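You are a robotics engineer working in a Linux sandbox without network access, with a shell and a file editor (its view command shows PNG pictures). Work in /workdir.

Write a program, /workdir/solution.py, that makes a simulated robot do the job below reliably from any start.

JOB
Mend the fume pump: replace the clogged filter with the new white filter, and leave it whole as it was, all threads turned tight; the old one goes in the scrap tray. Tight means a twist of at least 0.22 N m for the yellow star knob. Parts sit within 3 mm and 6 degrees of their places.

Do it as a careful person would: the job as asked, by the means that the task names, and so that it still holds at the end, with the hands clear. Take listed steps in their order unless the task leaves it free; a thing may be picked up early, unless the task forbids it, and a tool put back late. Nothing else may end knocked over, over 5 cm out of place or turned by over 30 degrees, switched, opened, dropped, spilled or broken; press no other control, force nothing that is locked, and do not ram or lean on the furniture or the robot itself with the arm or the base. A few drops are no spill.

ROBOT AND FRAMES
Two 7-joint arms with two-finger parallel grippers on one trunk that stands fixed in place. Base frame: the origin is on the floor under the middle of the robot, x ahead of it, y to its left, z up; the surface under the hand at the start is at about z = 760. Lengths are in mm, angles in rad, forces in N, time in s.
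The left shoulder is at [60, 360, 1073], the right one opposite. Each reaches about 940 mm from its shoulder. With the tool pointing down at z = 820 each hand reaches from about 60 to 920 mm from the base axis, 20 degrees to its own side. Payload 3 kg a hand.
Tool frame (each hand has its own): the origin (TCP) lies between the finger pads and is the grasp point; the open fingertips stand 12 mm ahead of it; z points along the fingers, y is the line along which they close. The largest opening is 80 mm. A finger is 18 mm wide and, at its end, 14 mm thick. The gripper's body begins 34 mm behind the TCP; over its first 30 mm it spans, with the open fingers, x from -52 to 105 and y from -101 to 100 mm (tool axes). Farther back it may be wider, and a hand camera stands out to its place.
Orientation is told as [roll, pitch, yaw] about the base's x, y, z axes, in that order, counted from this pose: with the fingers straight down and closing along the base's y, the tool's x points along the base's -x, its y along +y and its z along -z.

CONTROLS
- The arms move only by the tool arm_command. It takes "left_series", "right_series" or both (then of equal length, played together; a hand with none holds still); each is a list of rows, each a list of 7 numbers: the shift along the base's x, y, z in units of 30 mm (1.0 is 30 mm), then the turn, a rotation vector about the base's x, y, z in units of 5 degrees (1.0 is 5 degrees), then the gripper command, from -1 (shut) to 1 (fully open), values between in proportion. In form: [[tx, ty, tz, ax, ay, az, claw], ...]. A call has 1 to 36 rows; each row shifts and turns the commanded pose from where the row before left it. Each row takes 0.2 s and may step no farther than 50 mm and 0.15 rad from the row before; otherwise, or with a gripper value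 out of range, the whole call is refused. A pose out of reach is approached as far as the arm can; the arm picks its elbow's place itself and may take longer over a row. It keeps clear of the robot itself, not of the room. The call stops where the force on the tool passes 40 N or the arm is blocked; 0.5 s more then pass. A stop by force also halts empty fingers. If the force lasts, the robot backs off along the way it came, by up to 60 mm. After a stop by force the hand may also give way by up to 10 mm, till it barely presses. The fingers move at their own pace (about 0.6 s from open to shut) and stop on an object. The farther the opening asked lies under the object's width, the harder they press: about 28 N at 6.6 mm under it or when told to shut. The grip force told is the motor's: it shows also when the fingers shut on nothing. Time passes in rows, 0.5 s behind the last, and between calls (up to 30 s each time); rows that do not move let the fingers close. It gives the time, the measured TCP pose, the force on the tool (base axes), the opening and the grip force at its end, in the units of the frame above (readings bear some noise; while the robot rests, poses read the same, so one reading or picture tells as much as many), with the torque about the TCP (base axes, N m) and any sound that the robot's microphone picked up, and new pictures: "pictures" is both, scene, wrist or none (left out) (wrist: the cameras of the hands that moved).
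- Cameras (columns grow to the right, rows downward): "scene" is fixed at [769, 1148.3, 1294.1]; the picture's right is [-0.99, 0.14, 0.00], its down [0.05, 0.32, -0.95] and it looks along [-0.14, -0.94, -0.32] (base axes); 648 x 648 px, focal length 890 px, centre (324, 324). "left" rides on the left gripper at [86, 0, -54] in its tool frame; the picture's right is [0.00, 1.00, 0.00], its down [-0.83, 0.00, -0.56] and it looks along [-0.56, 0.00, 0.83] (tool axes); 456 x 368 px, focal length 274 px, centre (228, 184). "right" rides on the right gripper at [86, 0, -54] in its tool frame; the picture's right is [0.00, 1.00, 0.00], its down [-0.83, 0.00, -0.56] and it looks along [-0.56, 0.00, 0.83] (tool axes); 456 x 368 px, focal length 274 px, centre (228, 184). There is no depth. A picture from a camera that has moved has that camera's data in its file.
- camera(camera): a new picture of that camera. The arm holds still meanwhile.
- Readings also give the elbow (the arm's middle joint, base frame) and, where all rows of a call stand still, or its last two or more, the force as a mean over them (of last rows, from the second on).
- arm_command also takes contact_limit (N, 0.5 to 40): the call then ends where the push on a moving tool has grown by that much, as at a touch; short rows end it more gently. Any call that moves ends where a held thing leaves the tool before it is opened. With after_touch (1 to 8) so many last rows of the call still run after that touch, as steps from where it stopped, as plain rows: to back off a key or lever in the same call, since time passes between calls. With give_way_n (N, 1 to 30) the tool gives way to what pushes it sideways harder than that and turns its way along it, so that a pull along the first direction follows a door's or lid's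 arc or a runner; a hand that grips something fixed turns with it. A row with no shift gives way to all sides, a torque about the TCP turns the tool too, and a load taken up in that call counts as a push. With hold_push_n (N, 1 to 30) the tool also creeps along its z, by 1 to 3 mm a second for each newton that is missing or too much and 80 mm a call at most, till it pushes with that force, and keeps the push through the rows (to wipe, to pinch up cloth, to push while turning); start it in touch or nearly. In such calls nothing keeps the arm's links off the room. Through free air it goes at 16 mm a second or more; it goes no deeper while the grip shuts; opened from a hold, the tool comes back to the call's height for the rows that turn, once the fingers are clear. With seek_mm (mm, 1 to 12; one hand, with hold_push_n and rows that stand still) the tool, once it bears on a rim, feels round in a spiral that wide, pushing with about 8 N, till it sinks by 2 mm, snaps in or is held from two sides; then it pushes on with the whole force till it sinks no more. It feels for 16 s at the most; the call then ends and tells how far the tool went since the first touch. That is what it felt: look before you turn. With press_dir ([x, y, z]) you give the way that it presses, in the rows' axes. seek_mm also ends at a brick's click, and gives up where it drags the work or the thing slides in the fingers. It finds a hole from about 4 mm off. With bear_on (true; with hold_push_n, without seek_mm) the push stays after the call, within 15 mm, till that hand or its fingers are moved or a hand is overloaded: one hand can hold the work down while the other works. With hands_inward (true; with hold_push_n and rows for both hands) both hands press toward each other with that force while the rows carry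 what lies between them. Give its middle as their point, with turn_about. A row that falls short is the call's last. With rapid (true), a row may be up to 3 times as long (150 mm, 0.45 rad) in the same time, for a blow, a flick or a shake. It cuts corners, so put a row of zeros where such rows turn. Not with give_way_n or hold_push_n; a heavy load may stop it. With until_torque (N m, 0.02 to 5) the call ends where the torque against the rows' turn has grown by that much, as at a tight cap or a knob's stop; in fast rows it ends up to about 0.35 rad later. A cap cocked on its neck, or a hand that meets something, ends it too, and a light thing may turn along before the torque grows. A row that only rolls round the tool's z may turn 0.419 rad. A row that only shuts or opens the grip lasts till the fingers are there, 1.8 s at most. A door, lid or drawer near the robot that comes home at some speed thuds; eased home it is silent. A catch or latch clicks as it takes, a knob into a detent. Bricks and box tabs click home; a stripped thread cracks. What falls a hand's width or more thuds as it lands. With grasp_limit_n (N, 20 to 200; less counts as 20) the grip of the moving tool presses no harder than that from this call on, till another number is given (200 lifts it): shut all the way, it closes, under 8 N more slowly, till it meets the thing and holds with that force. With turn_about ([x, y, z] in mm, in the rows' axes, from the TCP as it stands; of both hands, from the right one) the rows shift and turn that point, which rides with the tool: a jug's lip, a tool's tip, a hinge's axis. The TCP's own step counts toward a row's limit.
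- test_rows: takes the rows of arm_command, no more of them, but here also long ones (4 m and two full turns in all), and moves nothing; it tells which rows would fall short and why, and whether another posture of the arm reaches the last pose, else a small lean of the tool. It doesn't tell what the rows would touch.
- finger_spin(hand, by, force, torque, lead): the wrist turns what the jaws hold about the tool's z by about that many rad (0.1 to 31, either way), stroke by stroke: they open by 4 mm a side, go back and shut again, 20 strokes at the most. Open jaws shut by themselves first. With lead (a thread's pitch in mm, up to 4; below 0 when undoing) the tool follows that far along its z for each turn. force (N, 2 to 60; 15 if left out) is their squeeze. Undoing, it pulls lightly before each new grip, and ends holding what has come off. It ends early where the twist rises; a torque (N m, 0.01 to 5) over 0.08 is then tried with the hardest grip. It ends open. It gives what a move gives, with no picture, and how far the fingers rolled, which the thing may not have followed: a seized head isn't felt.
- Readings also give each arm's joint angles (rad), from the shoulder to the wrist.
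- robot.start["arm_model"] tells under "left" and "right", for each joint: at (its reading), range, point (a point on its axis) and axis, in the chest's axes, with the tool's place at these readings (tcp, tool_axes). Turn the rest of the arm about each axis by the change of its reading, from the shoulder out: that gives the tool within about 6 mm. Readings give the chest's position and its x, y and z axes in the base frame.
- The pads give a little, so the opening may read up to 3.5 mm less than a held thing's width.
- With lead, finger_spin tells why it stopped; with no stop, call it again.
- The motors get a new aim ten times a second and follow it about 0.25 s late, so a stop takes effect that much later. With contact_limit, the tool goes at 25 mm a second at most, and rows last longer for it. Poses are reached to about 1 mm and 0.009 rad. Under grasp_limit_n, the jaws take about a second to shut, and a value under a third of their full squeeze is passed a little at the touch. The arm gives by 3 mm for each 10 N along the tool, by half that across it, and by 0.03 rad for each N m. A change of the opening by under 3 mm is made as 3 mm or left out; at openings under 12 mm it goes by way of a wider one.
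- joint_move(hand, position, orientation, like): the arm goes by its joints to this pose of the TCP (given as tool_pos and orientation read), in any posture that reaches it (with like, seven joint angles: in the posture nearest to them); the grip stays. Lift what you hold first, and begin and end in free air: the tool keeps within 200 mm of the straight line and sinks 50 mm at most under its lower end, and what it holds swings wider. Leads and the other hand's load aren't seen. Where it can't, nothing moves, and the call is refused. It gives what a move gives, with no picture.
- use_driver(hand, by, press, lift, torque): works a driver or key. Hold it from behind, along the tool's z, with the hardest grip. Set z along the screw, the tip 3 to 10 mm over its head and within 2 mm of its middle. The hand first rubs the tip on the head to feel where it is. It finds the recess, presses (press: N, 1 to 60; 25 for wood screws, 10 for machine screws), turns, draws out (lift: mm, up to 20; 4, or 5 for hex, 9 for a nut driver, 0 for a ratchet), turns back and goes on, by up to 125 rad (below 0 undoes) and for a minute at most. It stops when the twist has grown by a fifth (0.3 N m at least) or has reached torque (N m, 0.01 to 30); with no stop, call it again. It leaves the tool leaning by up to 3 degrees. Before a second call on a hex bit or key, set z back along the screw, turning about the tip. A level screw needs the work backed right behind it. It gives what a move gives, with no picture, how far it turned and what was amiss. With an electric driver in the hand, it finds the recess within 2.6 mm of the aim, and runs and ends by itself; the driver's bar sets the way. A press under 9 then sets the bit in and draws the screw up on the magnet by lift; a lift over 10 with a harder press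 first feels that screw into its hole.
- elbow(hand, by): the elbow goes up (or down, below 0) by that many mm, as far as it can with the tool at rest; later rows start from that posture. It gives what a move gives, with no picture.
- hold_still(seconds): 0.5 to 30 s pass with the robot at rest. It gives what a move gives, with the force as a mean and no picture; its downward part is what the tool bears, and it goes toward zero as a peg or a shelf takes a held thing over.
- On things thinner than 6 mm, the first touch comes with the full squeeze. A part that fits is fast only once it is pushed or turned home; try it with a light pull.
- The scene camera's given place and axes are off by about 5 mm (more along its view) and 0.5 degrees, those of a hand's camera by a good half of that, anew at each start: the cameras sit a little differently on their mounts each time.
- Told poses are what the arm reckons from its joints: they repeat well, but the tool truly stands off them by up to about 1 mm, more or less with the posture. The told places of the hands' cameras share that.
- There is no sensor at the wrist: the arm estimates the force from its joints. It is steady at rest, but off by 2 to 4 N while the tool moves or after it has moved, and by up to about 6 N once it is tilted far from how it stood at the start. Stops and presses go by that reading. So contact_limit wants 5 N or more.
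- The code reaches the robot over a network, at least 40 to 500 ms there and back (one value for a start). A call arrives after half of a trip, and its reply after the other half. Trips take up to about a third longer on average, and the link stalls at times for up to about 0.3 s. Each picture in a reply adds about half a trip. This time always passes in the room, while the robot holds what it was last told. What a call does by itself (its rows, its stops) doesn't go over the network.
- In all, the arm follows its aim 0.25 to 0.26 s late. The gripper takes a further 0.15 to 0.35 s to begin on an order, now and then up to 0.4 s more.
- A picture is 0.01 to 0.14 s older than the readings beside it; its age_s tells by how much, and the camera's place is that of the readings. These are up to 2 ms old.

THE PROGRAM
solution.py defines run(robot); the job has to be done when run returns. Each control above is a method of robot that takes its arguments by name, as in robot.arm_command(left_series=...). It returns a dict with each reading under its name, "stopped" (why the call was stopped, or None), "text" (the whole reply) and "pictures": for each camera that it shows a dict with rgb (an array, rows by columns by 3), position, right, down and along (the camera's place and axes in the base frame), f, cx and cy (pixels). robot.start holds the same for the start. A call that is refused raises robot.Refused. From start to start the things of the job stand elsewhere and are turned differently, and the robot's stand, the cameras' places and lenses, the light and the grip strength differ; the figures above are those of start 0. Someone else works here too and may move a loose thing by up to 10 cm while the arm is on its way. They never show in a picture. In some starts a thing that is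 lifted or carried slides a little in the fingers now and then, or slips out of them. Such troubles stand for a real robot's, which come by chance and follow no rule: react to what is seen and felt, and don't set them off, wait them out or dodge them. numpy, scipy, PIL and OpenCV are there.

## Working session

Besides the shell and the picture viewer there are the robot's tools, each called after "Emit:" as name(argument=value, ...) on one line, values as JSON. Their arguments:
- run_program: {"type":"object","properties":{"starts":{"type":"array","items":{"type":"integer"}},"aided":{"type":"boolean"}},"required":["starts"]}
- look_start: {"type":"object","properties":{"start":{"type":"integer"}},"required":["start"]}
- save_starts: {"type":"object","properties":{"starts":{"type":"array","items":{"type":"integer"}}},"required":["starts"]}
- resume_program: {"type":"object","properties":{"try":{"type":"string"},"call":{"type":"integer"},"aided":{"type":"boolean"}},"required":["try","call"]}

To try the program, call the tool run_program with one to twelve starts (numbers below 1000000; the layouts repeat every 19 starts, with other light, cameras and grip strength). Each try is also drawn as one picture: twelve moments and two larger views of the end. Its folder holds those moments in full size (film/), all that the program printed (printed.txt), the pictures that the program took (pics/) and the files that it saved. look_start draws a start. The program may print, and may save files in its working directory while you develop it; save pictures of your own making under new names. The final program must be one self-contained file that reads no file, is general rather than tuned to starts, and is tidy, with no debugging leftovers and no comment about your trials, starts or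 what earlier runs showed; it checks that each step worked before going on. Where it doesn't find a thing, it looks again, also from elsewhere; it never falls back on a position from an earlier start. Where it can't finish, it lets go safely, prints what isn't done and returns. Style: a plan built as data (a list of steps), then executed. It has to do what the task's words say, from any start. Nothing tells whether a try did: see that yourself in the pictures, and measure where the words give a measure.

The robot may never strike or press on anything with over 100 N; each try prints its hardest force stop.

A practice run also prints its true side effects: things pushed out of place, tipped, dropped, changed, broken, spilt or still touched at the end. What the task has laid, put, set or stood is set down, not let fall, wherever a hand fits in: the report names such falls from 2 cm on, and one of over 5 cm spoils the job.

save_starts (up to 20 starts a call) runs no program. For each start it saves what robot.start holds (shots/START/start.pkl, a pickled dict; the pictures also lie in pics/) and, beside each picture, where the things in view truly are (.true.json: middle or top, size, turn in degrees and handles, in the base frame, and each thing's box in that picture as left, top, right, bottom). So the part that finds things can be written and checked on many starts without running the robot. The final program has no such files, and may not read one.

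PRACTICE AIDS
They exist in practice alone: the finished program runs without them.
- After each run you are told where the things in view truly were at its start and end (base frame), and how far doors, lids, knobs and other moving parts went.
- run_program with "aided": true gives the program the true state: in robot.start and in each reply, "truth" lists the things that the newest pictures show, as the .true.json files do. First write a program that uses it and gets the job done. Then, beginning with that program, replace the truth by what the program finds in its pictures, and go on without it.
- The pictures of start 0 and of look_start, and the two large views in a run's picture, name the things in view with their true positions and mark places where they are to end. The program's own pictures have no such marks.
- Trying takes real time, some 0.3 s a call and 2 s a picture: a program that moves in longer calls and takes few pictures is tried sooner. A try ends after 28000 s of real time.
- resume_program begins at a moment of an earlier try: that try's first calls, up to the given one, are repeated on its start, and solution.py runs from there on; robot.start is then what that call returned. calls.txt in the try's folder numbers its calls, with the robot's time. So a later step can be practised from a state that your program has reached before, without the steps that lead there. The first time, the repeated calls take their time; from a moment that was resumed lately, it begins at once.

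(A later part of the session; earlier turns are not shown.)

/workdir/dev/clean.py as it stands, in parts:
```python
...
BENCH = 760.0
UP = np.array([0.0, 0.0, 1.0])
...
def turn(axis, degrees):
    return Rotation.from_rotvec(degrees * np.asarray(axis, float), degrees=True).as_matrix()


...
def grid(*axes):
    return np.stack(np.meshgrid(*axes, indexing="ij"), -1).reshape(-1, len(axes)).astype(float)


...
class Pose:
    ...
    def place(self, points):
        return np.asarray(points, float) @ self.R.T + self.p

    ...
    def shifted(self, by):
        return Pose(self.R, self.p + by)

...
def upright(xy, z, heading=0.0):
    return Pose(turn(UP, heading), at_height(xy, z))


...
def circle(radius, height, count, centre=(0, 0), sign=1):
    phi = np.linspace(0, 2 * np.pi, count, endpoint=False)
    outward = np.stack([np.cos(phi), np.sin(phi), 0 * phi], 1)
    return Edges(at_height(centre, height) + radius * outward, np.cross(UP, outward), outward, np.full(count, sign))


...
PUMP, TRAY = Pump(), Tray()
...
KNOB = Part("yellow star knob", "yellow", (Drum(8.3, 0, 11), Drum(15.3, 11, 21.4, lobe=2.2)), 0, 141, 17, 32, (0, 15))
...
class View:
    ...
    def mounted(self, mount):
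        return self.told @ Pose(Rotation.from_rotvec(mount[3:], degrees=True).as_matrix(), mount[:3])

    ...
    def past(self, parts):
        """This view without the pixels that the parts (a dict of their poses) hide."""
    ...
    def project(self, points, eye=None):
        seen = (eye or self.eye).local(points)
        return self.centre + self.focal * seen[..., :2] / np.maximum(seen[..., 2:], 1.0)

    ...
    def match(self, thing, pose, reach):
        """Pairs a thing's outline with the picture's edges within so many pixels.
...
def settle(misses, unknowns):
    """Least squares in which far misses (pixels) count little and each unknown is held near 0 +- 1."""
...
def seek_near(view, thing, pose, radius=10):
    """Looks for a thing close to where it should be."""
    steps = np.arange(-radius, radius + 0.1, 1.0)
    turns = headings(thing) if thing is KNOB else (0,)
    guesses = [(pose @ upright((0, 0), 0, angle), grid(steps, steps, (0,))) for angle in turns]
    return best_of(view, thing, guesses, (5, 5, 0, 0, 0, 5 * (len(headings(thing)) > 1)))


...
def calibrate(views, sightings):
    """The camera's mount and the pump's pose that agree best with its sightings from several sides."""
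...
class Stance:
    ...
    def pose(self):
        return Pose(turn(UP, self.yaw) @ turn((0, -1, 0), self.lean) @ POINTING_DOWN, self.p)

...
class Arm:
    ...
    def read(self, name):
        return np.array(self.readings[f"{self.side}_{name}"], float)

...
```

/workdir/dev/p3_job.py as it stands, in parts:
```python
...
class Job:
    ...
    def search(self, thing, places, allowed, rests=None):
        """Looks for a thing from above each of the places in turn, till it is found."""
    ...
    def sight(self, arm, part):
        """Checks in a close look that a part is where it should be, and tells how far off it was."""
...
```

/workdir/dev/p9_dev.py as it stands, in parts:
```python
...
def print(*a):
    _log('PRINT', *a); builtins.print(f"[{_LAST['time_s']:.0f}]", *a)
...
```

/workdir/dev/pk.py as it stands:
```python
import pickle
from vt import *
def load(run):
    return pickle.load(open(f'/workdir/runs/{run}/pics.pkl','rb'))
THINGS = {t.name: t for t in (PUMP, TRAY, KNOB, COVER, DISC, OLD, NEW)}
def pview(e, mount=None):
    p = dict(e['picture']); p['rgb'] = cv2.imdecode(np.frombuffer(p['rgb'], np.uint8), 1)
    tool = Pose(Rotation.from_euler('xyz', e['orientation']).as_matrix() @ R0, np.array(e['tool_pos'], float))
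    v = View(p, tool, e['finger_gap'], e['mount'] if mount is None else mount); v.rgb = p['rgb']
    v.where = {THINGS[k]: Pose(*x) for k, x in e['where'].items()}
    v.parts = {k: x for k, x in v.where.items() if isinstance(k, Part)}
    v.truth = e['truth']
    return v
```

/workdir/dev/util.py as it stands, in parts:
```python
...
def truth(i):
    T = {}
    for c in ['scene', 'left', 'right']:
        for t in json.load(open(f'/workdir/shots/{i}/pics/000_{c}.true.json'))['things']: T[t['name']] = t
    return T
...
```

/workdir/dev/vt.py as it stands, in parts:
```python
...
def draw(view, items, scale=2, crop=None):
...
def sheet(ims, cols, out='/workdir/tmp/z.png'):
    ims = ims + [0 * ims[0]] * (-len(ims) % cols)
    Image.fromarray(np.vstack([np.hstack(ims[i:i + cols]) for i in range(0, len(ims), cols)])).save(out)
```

```bash
cd /workdir/dev; cat > t14.py <<'EOF'
import re,sys,numpy as np
np.set_printoptions(suppress=True,precision=1)
def vec(s): return np.array([float(x) for x in re.findall(r'-?\d+\.?\d*',s)])
for run in sys.argv[1:]:
    L=open(f'/workdir/runs/{run}/log.txt').read().split('\n'); out=[]
    for k,l in enumerate(L):
        if "'contact_limit': 8" in l:
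            j=max(i for i in range(k) if 'seek_near' in L[i] and 'pump' not in L[i])
            name=re.search(r'seek_near ([a-z ]+) \[',L[j]).group(1).split()[-1]
            est=vec(L[j].split('[')[2].split(']')[0]); tool=vec(l.split('}')[1].split('[')[1].split(']')[0])
            tr=vec(L[j].split('TRUE')[1].split('[')[1].split(']')[0])
            out.append(f"{name[:4]}{l.split()[2]} {(tool-est)[:2]} v{(est-tr)[:2]}")
    print(run,' '.join(out))
EOF
python3 t14.py 012_start{0,9,19,22,101,102,103,105,106,107} 2>&1 | sed 's/\[ */[/g; s/  */ /g' || true; for s in 0 9 19 22 101 102 103 105 106 107; do python3 t14.py 012_start$s | sed 's/\[ */[/g; s/  */ /g'; done 2>/dev/null | head -0
```

```text
012_start0 knobr [-1.2 -1.2] v[-0.3 0.6] cover [0.5 0.7] v[-0.6 0.1] discr [1.2 0.8] v[-1. 0.] filtl [1. -0.9] v[-1.1 0.7] filtr [0.3 0.5] v[0.3 0.1] discr [0.6 0.3] v[0. 0.2] cover [0.1 0.3] v[0. 0.6] knobr [-0.4 -0.1] v[-0.8 -0.4]
012_start9 knobr [-0.7 -1.6] v[-1.6 0.2] cover [0.3 0.4] v[-0.5 -0.2] discr [0.7 0.6] v[-1.1 -0.3] filtl [-1.3 1.2] v[0. 0.7] filtr [-0.7 -0.6] v[-1.1 0.2] discr [-0.2 -0.9] v[-1.5 -0.1] cover [-0.6 -0.9] v[-1.4 0. ] knobr [-0.5 -0.1] v[-1.4 -0.6] knobr [0.2 -1.3] v[-1.5 0. ]
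012_start19 knobr [0.8 0.1] v[0.9 0.5] cover [-0.5 0.8] v[0. 0.] discr [0.1 1.8] v[0.4 0. ] filtl [0. -1.4] v[-1.5 1.3] filtr [0.9 2. ] v[0.8 0.2] discr [0.4 1.9] v[0.5 -0.1] cover [0. -0.4] v[0.3 -0.4] knobr [-0.9 -1. ] v[0. 0.]
012_start22 knobr [-0.1 0.7] v[-0.9 -0.9] cover [0.9 0.5] v[-1.1 0. ] discr [1.4 0.1] v[-1.1 0. ] filtl [1. -1.] v[-1. 1.5] filtr [0.6 0. ] v[-0.8 -0.5] discr [0.7 -0.2] v[-0.8 0.7] cover [0.4 -0.1] v[-1. 0.] knobr [0.3 0.3] v[-1. 0.2]
012_start101 knobr [-0.1 -1. ] v[-0.5 0.4] cover [0. -0.6] v[0.1 0.1] discr [-0.9 -1.1] v[-0.9 -0.1] filtl [-0.1 -1.5] v[-1. 0.7] filtr [-2. -1.5] v[0.7 -0.1] discr [-1.6 -1.3] v[-0.1 -0.4] cover [-2.1 -1.2] v[0. -0.1] knobr [-2.7 -1.7] v[-0.6 0.1]
012_start102 knobr [2. 4.2] v[-1. -1.3] cover [1. -0.4] v[-0.4 -0.1] discr [-0.8 0.1] v[-0.2 -0.1] filtl [0. 0.9] v[-2.2 0.8] filtr [-0.3 0.1] v[-1.1 0.4] discr [-0.3 0.1] v[-0.3 0.2] cover [0.8 0.8] v[-0.9 -0.3] knobr [0.3 -0.8] v[-1.2 0.2]
012_start103 knobr [0.9 -1.3] v[-0.2 0. ] cover [0.9 -0.8] v[0.2 0.9] discr [0.1 -0.5] v[0.6 0.7] filtl [0.3 0.7] v[-1.5 -0.6] filtr [-0.6 -1.3] v[0.5 0.4] discr [-0.3 -1.5] v[0.9 0.8] cover [0. -2.2] v[0.7 0.6] knobr [-0.2 -1.8] v[0.2 0.8]
012_start105 knobr [0.6 -0.5] v[-1.8 0.1] cover [0.8 0.3] v[-2.2 -0.5] discr [0.2 0.6] v[-1.7 -0.7] filtl [1.1 -1.6] v[-0.9 0.6] filtr [0.1 0.1] v[-2.4 -0.5] discr [0.2 -0.1] v[-2.3 0.8] discr [1.3 1.1] v[-2. 0.6] discr [0.7 0.4] v[-1.4 -1. ] discr [0.1 -0.4] v[-1.1 2.2] cover [-1.4 0. ] v[-2.5 0.3] knobr [-1.5 0.2] v[-2.6 0.4]
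012_start106 knobr [2. 1.2] v[-1.3 0.2] cover [-0.3 -0.3] v[-1.5 -0.4] discr [-0.6 -0.8] v[-0.7 -0.7] filtl [-1.8 -0.2] v[0. 0.8] filtr [-2.2 -0.4] v[-0.6 0.5] discr [-2.2 -0.9] v[-1.4 0. ] cover [-2.1 -1.4] v[-1.3 -0.1] knobr [-2.6 -0.5] v[-1.8 -0.8]
012_start107 knobr [0.2 -0.3] v[-0.3 -0.2] cover [0.5 -0.3] v[0.4 -0.7] discr [0. -1.1] v[0.8 -0.7] filtl [-0.7 1.2] v[0.7 -1.1] filtr [0.5 -0.3] v[0.4 -0.8] discr [0.4 -0.9] v[-0.5 -0.1] cover [0.5 -1.1] v[-1.2 -0.3] knobr [0. -1.2] v[-1. -0.4]
```

```bash
cd /workdir/dev; cat > t15.py <<'EOF'
from pk import *
P = load('012_start105'); ims=[]
for i in range(0,8):
    v = pview(P[i], P[8]['mount']); ims.append(draw(v, [(k,v.where[k]) for k in (PUMP,KNOB) if k in v.where], scale=1))
sheet(ims,4)
EOF
python3 t15.py
```

```text
(no output)
```

View /workdir/tmp/z.png

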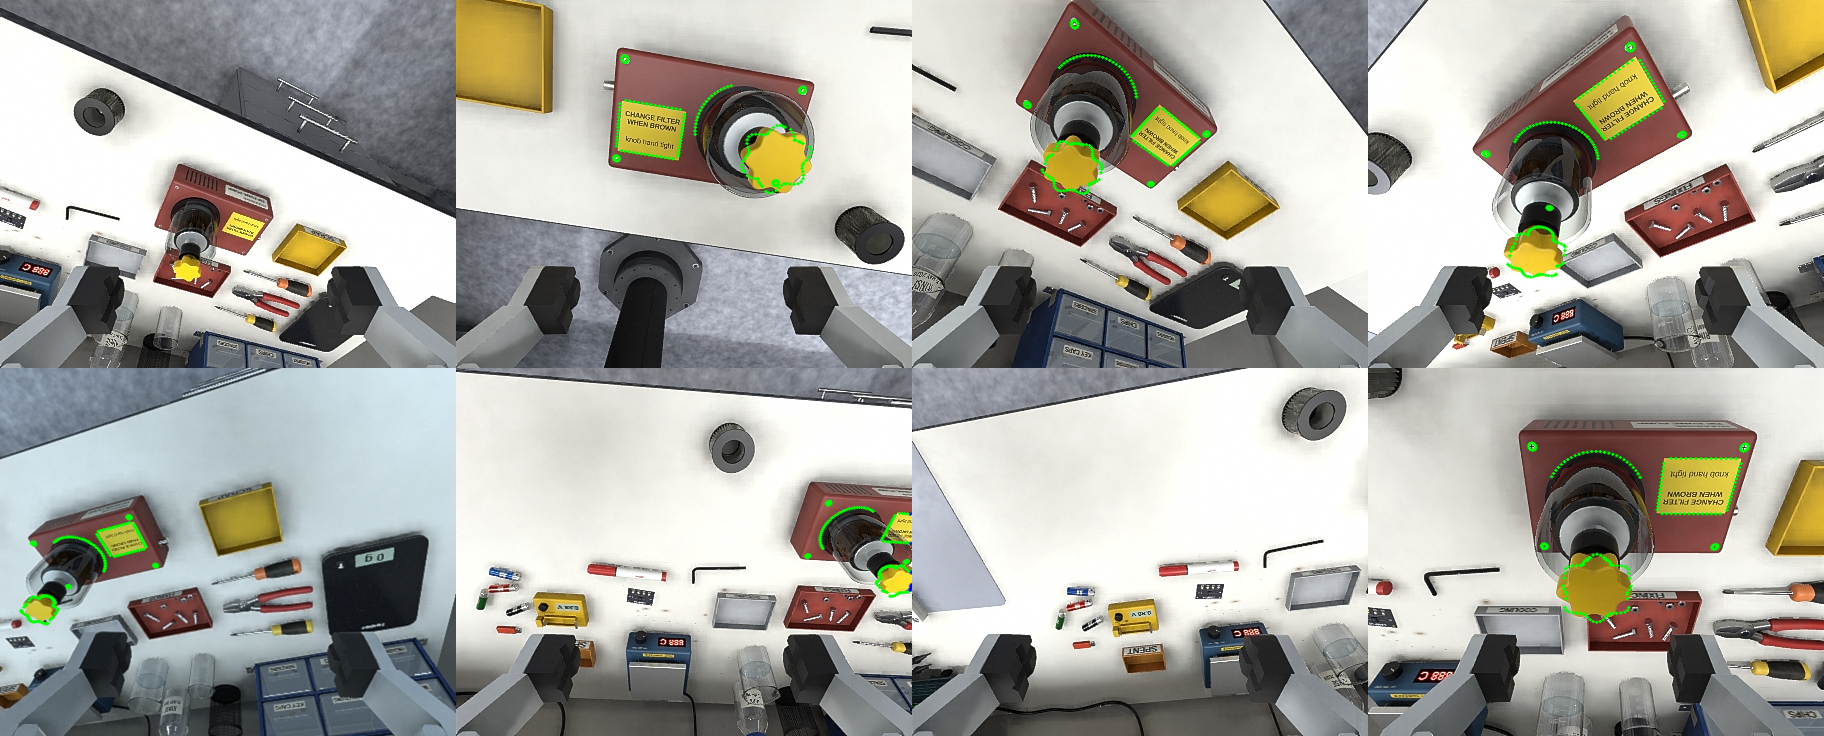

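```bash
cd /workdir/dev; cat > t16.py <<'EOF'
from pk import *
import re
def calibrate2(views, sightings, knob, w=1.0):
    spread = np.array([3, 3, 3, 0.35, 0.35, 0.35, 20, 20, 20, 20])
    mount, pump = calibrate(views, sightings)
    for v in views: v.eye = v.mounted(mount)
    k, r = seek_near(views[0].full, KNOB, pump.shifted(KNOB.seat * UP)) if not setattr(views[0].full, 'eye', views[0].eye) else None
    origin = np.r_[np.zeros(6), pump.p[:2], pump.heading, k.heading]
    def solution(u):
        x = origin + spread * u
        return x[:6], upright(x[6:8], BENCH, x[8]), upright(x[6:8], BENCH + KNOB.seat + knob, x[9])
    u = np.r_[mount / spread[:6], 0, 0, 0, 0]
    for reach in (5, 3, 2):
        mount, pump, kn = solution(u)
        for v in views: v.eye = v.full.eye = v.mounted(mount)
        pp = [v.match(PUMP, pump, 2)[0] for v in views]; kp = [v.full.match(KNOB, kn, reach)[0] for v in views]
        def misses(u):
            mount, pump, kn = solution(u)
            return np.concatenate([v.misses(a, pump, v.mounted(mount)) for v, a in zip(views, pp)] + [w * v.misses(a, kn, v.mounted(mount)) for v, a in zip(views, kp)])
        u = settle(misses, u)
    return solution(u)[:2]
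allr = {}
for s in (0, 9, 19, 22, 101, 102, 103, 105, 106, 107):
    run = f'012_start{s}'; P = load(run); log = open(f'/workdir/runs/{run}/log.txt').read().split('\n')
    c = next(i for i, l in enumerate(log) if ' CAL ' in l)
    idx = [int(re.search(r'pic (\d+)', log[i-1]).group(1)) for i in range(c) if 'seek_near fume' in log[i] and float(re.search(r'r=([\d.]+)', log[i]).group(1)) > .45]
    res = {}
    for name in ('old', 'new'):
        views = []; sight = []
        for i in idx:
            f = pview(P[i], np.zeros(6)); v = f.past(f.parts); v.full = f; views.append(v); sight.append(seek_near(v, PUMP, f.where[PUMP], 18)[0])
        m, pump = calibrate(views, sight) if name == 'old' else calibrate2(views, sight, 0.0)
        errs = {}
        for k, l in enumerate(log):
            mm = re.search(r'seek_(near|held) ([a-z ]+) \[', l)
            if not mm or 'old' in l or k < c or 'tray' in l: continue
            j = max(i for i in range(k) if ' pic ' in log[i]); i = int(re.search(r'pic (\d+)', log[j]).group(1))
            if P[i]['side'] != 'right': continue
            v = pview(P[i], m); part = THINGS[mm.group(2)]; t = v.truth[part.name]
            if part is PUMP:
                tp = upright(t['centre'], BENCH, t['yaw'] + 90) @ upright((0, -37), 0); pose, r = seek_near(v.past(v.parts), PUMP, tp, 4)
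            else:
                if part not in v.where: continue
                z = v.where[part].p[2]; tp = upright(t['centre'], z, t['yaw']); pose, r = seek_near(v, part, tp, 4)
            if pose is None or r < 0.45: continue
            e = (pose.p - tp.p) @ turn(UP, np.degrees(P[i]['orientation'][2]))
            errs.setdefault(mm.group(1) + part.name.split()[-1][:4], []).append(e[:2])
        res[name] = {k: np.mean(e, 0) for k, e in errs.items()}
        for k, e in res[name].items(): allr.setdefault((name, k), []).append(e)
        print(s, name, np.round(m, 1), np.round(pump.p[:2], 1), ' '.join(f"{k}{np.round(res[name][k],1)}" for k in ('heldknob', 'helddisc', 'nearpump')), flush=True)
for k in sorted(allr, key=lambda k: k[::-1]): print(k, np.round(np.mean(allr[k], 0), 2), np.round(np.std(allr[k], 0), 2))
EOF
OMP_NUM_THREADS=1 python3 t16.py 2>&1 | sed 's/  */ /g'
```

```text
0 old [-0.4 0.6 4.8 0. -0.4 -0. ] [735.3 20. ] heldknob[-0.7 -0.2] helddisc[-0.4 0.5] nearpump[0.6 0.1]
0 new [-0.8 0.8 3.9 0. -0.3 0. ] [735.2 20. ] heldknob[-0.1 -0.4] helddisc[0.5 0.2] nearpump[0.6 0.2]
9 old [-1.5 1.6 2.2 -0.2 -0.2 -0.2] [784.6 19.6] heldknob[-1.5 0.2] helddisc[-2.1 0.5] nearpump[-0.2 -0.6]
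9 new [-2. 2.2 1.7 -0.1 -0.1 -0.1] [784.5 19.6] heldknob[-0.1 -0.2] helddisc[-1. -0.1] nearpump[-0.2 -0.5]
19 old [ 0.1 -0.2 -4.1 0.6 -0.2 -0.2] [736. 20.5] heldknob[-0.8 0.5] helddisc[ 0.9 -0.1] nearpump[1.4 0.2]
19 new [-0. -0.3 -4.7 0.5 -0.1 -0.4] [736.1 20.5] heldknob[-0.6 0.6] helddisc[ 1.1 -0.1] nearpump[1.3 0.2]
22 old [-0.3 -0.6 4.5 0. -0.1 -0.1] [584.4 20.8] heldknob[-1.4 -0. ] helddisc[-0.5 0.5] nearpump[-0. 0.6]
22 new [-0.2 0.1 4. 0.1 -0.1 -0.3] [584.4 20.7] heldknob[-0.5 0.2] helddisc[0.5 0.8] nearpump[0.1 0.6]
101 old [ 0.8 -2.4 -0.8 -0.2 0.1 -0.1] [735.1 20.2] heldknob[-1.7 0. ] helddisc[-0.9 -0.1] nearpump[0.8 0.1]
101 new [ 0.7 -1.6 -1.3 -0.1 0.2 -0.3] [735.3 20.2] heldknob[-0.6 0.1] helddisc[0.2 0.1] nearpump[0.9 0.2]
102 old [-0.3 0.4 0. -0.3 0. 0.1] [634.9 19.9] heldknob[-1.5 0.2] helddisc[-1.5 -0.1] nearpump[0. 0.]
102 new [-0.6 0.9 -0.6 -0.2 0.1 0. ] [634.9 19.9] heldknob[-0.6 0.2] helddisc[-0.5 -0.3] nearpump[0.1 0.1]
103 old [-2.7 -2.9 5.3 0. 0. 0.1] [685.7 20.7] heldknob[-0.5 -0. ] helddisc[-0.1 0.7] nearpump[1.4 0.4]
103 new [-2.9 -2.8 4.7 0. 0.1 -0. ] [685.6 20.7] heldknob[0. 0.] helddisc[0.6 0.7] nearpump[1.3 0.4]
105 old [ 0.5 -2.4 -2.7 -0.2 -0. -0.1] [784.5 -79.3] heldknob[-2.6 -0.5] helddisc[-2.5 0.2] nearpump[-1. 0.8]
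105 new [ 0.7 -1.1 -3.1 0.1 -0. -0.2] [784.7 -79.3] heldknob[-0.9 -0.3] helddisc[-1.1 0.5] nearpump[-0.8 1. ]
106 old [ 0.2 -0.2 -5.3 -0.3 0. -0. ] [634.6 -79.8] heldknob[-2.2 -0.6] helddisc[-2.5 -0.1] nearpump[-0.1 -0.2]
106 new [ 0.2 0.8 -6. -0.1 0. -0.2] [634.8 -79.8] heldknob[-1.1 -0.3] helddisc[-1. 0.1] nearpump[ 0.1 -0.1]
107 old [ 1.7 0.4 -4.9 -0.1 0.4 -0.1] [735.3 -79.9] heldknob[-1.4 -0.2] helddisc[-0.8 -0.6] nearpump[ 0.4 -0.6]
107 new [ 1.8 0.2 -5.4 -0.1 0.4 -0.3] [735.4 -79.9] heldknob[-1.2 -0. ] helddisc[-0.7 -0.3] nearpump[ 0.3 -0.6]
('new', 'heldcove') [-0.22 0.24] [0.51 0.33]
('old', 'heldcove') [-0.83 0.19] [0.73 0.3 ]
('new', 'helddisc') [-0.15 0.16] [0.76 0.36]
('old', 'helddisc') [-1.04 0.14] [1.06 0.38]
('new', 'heldfilt') [0.42 0.27] [1.15 0.29]
('old', 'heldfilt') [-0.07 0.2 ] [1.49 0.33]
('new', 'heldknob') [-0.58 -0.01] [0.4 0.28]
('old', 'heldknob') [-1.42 -0.07] [0.62 0.32]
('new', 'nearcove') [-0.22 0.02] [0.6 0.32]
('old', 'nearcove') [-0.6 0.01] [0.77 0.34]
('new', 'neardisc') [-0.03 0.12] [0.56 0.4 ]
('old', 'neardisc') [-0.51 0.08] [0.77 0.42]
('new', 'nearfilt') [-0.27 0.1 ] [0.87 0.32]
('old', 'nearfilt') [-0.33 0.14] [1.02 0.29]
('new', 'nearknob') [-0.37 0.06] [0.49 0.26]
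('old', 'nearknob') [-1.02 0.02] [0.69 0.27]
('new', 'nearpump') [0.36 0.15] [0.64 0.44]
('old', 'nearpump') [0.32 0.09] [0.71 0.44]
```

```bash
cd /workdir/dev; for s in 0 22 101; do echo "== $s"; grep -a "scrap tray \[\|scrap tray None\|clogged filter \[\|PRINT" ../runs/012_start$s/log.txt | sed 's/  */ /g' | cut -c1-140; done; cat > t17.py <<'EOF'
from pk import *
import re
ims=[]
for s in (0,22,101):
    run=f'012_start{s}'; P = load(run); log = open(f'/workdir/runs/{run}/log.txt').read().split('\n')
    ks=[k for k,l in enumerate(log) if 'seek_near scrap' in l][:2]
    for k in ks:
        j = max(i for i in range(k) if ' pic ' in log[i]); i = int(re.search(r'pic (\d+)', log[j]).group(1))
        v=pview(P[i]); t=v.truth['scrap tray']
        ims.append(draw(v.past(v.parts),[(TRAY,upright(t['centre'],BENCH,t['yaw']+90))],scale=1.3))
sheet(ims,3)
EOF
python3 t17.py
```

```text
== 0
[27.1 #12] seek_wide scrap tray [768.5 262. 770. ] head 0 tilt 0.0 r=0.72 (0.2s) TRUE [765.0, 265.0, 770.0] yaw -90.0 tilt 0
[234.2 #104] seek_near clogged filter [733.9 19.7 847.7] head 0 tilt 0.0 r=0.66 (0.1s) TRUE [735.0, 19.0, 848.0] yaw -90.0 tilt 0
[247.1 #110] seek_held clogged filter [654.3 277.2 954.8] head 19 tilt 0.4 r=0.69 (0.9s) TRUE [655.0, 278.0, 955.0] yaw -71.0 tilt 0
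[247.1 #110] seek_near scrap tray [772.9 265.2 770. ] head -0 tilt 0.0 r=0.54 (0.0s) TRUE [765.0, 265.0, 770.0] yaw -90.0 tilt 0
[251.4 #112] seek_held clogged filter [774.1 264.5 835.7] head 19 tilt 0.1 r=0.70 (0.8s) TRUE [774.0, 265.0, 836.0] yaw -71.0 tilt 0
[253.2 #113] seek_near scrap tray [766.2 265.5 770. ] head -0 tilt 0.0 r=0.49 (0.0s) TRUE [765.0, 265.0, 770.0] yaw -90.0 tilt 0
[259.5 #117] seek_near clogged filter [774. 264.6 783.6] head 19 tilt 0.0 r=0.74 (0.1s) TRUE [774.0, 265.0, 784.0] yaw -71.0 tilt 0
[504.7 #247] PRINT The pump is mended.
== 22
[41.6 #16] seek_wide scrap tray [614.1 262.9 770. ] head 180 tilt 0.0 r=0.84 (0.2s) TRUE [615.0, 265.0, 770.0] yaw -90.0 tilt 0
[272.6 #108] seek_near clogged filter [584. 21.5 847.6] head -0 tilt 0.0 r=0.66 (0.1s) TRUE [585.0, 20.0, 848.0] yaw -90.0 tilt 0
[287.1 #114] seek_held clogged filter [499.7 283. 956.1] head 23 tilt 0.6 r=0.65 (1.0s) TRUE [501.0, 282.0, 957.0] yaw -67.0 tilt 0
[287.1 #114] seek_near scrap tray [622.9 264.9 770. ] head 180 tilt 0.0 r=0.56 (0.0s) TRUE [615.0, 265.0, 770.0] yaw -90.0 tilt 0
[292.1 #116] seek_held clogged filter [624.1 264.2 837.6] head 23 tilt 0.2 r=0.73 (0.8s) TRUE [625.0, 263.0, 838.0] yaw -67.0 tilt 0
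[294.1 #117] seek_near scrap tray [615.8 267.2 770. ] head 179 tilt 0.0 r=0.54 (0.0s) TRUE [615.0, 265.0, 770.0] yaw -90.0 tilt 0
[294.1 #117] PRINT Trouble with the step 'put the clogged filter in the scrap tray': the scrap tray is not under the clogged filter.
[298.2 #119] seek_held clogged filter [503.3 286. 956.3] head 23 tilt 0.2 r=0.70 (1.0s) TRUE [505.0, 285.0, 957.0] yaw -67.0 tilt 0
[298.2 #119] seek_near scrap tray [622.5 265. 770. ] head -180 tilt 0.0 r=0.56 (0.0s) TRUE [615.0, 265.0, 770.0] yaw -90.0 tilt 0
[303.2 #121] seek_held clogged filter [624. 264. 837.3] head 23 tilt 0.2 r=0.74 (0.8s) TRUE [625.0, 263.0, 838.0] yaw -67.0 tilt 0
[305.2 #122] seek_near scrap tray [616.1 267.2 770. ] head 180 tilt 0.0 r=0.56 (0.0s) TRUE [615.0, 265.0, 770.0] yaw -90.0 tilt 0
[312.4 #126] seek_near clogged filter [623.1 264.1 783.6] head 23 tilt 0.0 r=0.76 (0.1s) TRUE [624.0, 263.0, 784.0] yaw -67.0 tilt 0
[595.2 #262] PRINT The pump is mended.
== 101
[27.0 #12] seek_wide scrap tray [765.6 266.8 770. ] head -0 tilt 0.0 r=0.86 (0.2s) TRUE [765.0, 265.0, 770.0] yaw -90.0 tilt 0
[230.1 #104] seek_near clogged filter [735. 19.7 847.6] head -0 tilt 0.0 r=0.60 (0.1s) TRUE [736.0, 19.0, 848.0] yaw -90.0 tilt 0
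[244.2 #110] seek_held clogged filter [649.7 281.1 954. ] head 19 tilt 0.1 r=0.68 (0.8s) TRUE [650.0, 281.0, 954.0] yaw -71.0 tilt 0
[244.2 #110] seek_near scrap tray [773.5 266.4 770. ] head -0 tilt 0.0 r=0.61 (0.1s) TRUE [765.0, 265.0, 770.0] yaw -90.0 tilt 0
[248.3 #112] seek_held clogged filter [773.3 265.3 835. ] head 19 tilt 0.1 r=0.68 (0.6s) TRUE [773.0, 265.0, 836.0] yaw -71.0 tilt 0
[249.7 #113] seek_near scrap tray [765.1 266.7 770. ] head -1 tilt 0.0 r=0.55 (0.0s) TRUE [765.0, 265.0, 770.0] yaw -90.0 tilt 0
[249.7 #113] PRINT Trouble with the step 'put the clogged filter in the scrap tray': the scrap tray is not under the clogged filter.
[252.9 #115] seek_held clogged filter [649.5 281.3 954. ] head 19 tilt 0.2 r=0.70 (0.9s) TRUE [650.0, 281.0, 955.0] yaw -71.0 tilt 0
[252.9 #115] seek_near scrap tray [773.2 266.3 770. ] head -0 tilt 0.0 r=0.63 (0.1s) TRUE [765.0, 265.0, 770.0] yaw -90.0 tilt 0
[257.1 #117] seek_held clogged filter [773.3 264.5 835.2] head 19 tilt 0.1 r=0.67 (0.8s) TRUE [773.0, 264.0, 836.0] yaw -71.0 tilt 0
[258.7 #118] seek_near scrap tray [765. 266.6 770. ] head -1 tilt 0.0 r=0.57 (0.0s) TRUE [765.0, 265.0, 770.0] yaw -90.0 tilt 0
[264.7 #122] seek_near clogged filter [772.9 265.1 783.6] head 19 tilt 0.0 r=0.72 (0.1s) TRUE [773.0, 264.0, 784.0] yaw -71.0 tilt 0
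[517.1 #262] PRINT The pump is mended.
```

View /workdir/tmp/z.png

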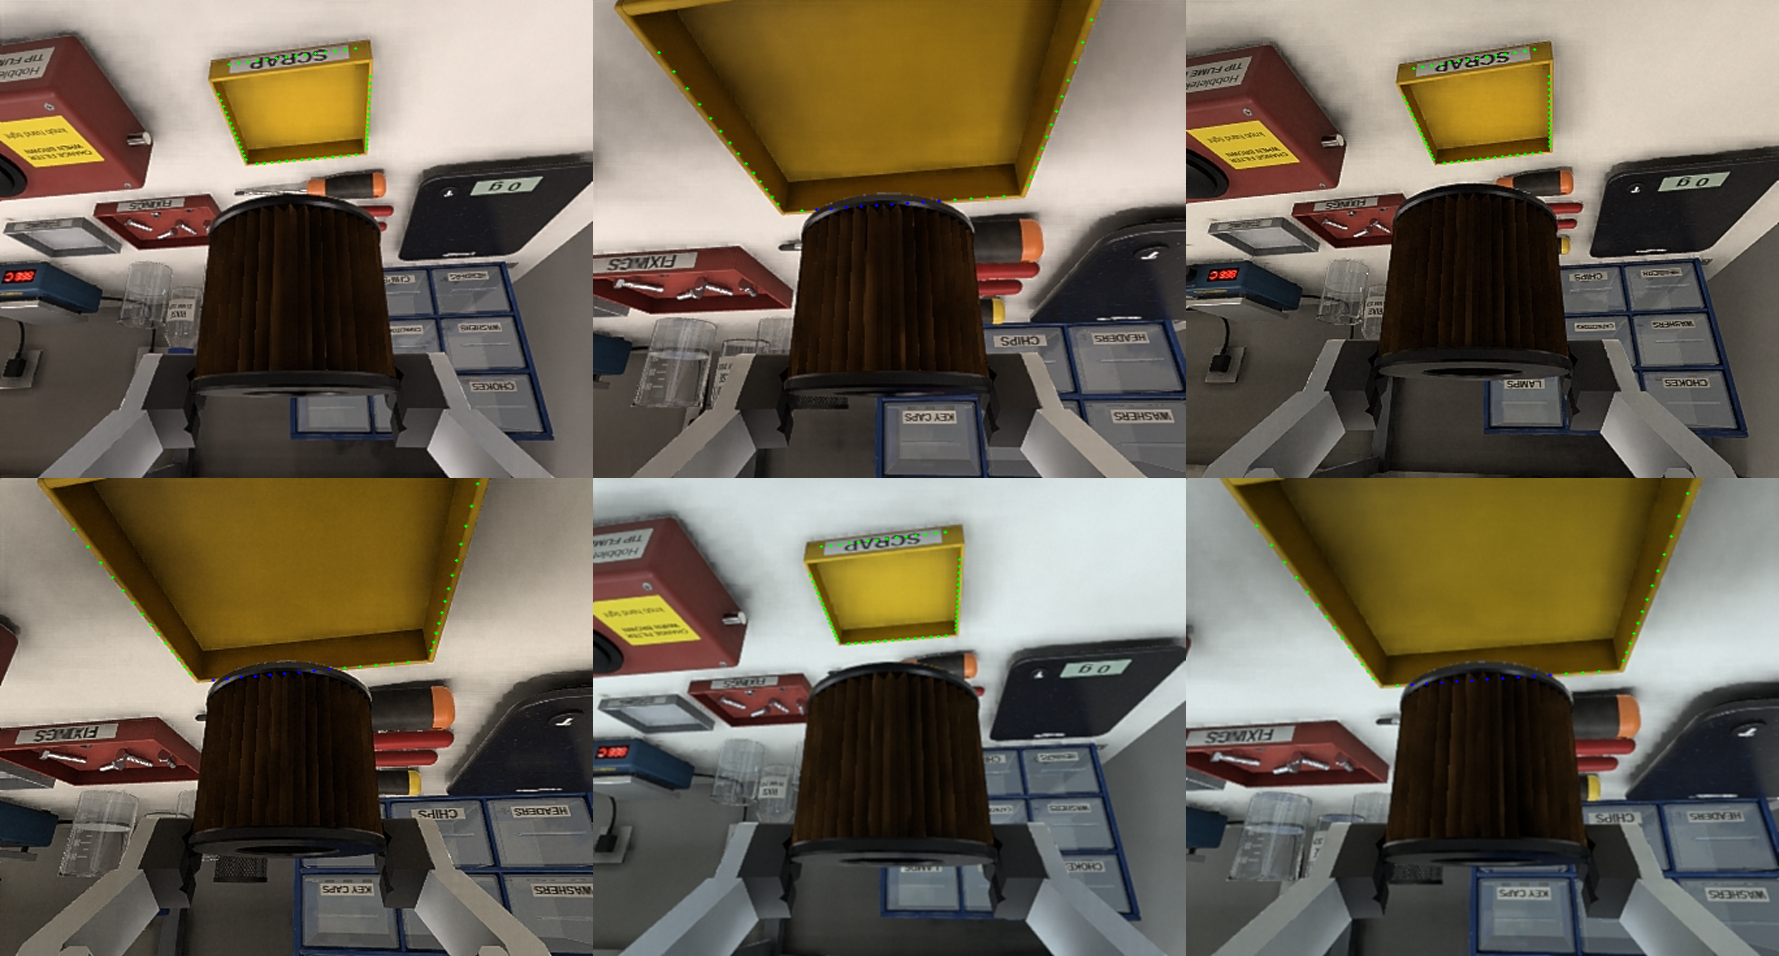

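```bash
cd /workdir/dev; cat > t18.py <<'EOF'
from pk import *
import re
from scipy.optimize import minimize
data=[]
for s in (0,22,101,102,103,106,107,9):
    run=f'012_start{s}'; P = load(run)
    m=[e for e in P if e['side']=='left'][-1]['mount']
    for i,e in enumerate(P):
        if e['side']!='left' or 'scrap tray' not in e['truth']: continue
        v=pview(e,m); t=v.truth['scrap tray']; pose=upright(t['centre'],BENCH,t['yaw']+90)
        c=v.project(pose.place(TRAY.solid))
        if c.min()<8 or c[:,0].max()>448 or c[:,1].max()>300: continue
        data.append((v.past(v.parts),pose,s,i))
print(len(data))
def cost(x):
    tot=0
    for v,pose,_,_ in data:
        pts=pose.place(np.r_[grid((x[0],x[1]),(x[2],x[3]),(0,x[4]))])
        hull=cv2.convexHull((v.project(pts)*16-8).astype(np.int32))
        M=np.zeros(v.grey.shape,np.uint8); cv2.fillConvexPoly(M,hull,255,cv2.LINE_AA,4)
        if not hasattr(v,'Y'):
            Y=(v.tones['yellow']>0.45).astype(np.uint8); n,l=cv2.connectedComponents(Y); k=np.bincount(l[(M>0)&(Y>0)]).argmax()
            H=cv2.convexHull(np.argwhere(l==k)[:,::-1].astype(np.int32)); v.Y=np.zeros_like(Y); cv2.fillConvexPoly(v.Y,H,255,cv2.LINE_AA)
        tot+=np.abs(M.astype(float)-v.Y).sum()/v.Y.astype(float).sum()
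    return tot/len(data)
r=minimize(cost,[-45,45,-53,53,20],method='Powell',options=dict(xtol=.05,ftol=1e-3)); print(r.x,r.fun,cost([-43.5,43.5,-52.5,52.5,20]))
x=r.x; ims=[]
for v,pose,s,i in data[:6]:
    im=cv2.resize(v.rgb,None,fx=3,fy=3,interpolation=cv2.INTER_CUBIC)
    for p in v.project(pose.place(grid((x[0],x[1]),(x[2],x[3]),(0,x[4])))): cv2.circle(im,tuple((p*3).astype(int)),2,(0,0,255),-1)
    ims.append(cv2.getRectSubPix(im,(500,450),tuple(map(float,3*v.project(pose.p+10*UP)))))
sheet(ims,3)
EOF
python3 t18.py
```

```text
28
[-46.87  46.67 -54.31  54.16  18.07] 0.026121048518709618 0.08229190309780576
```

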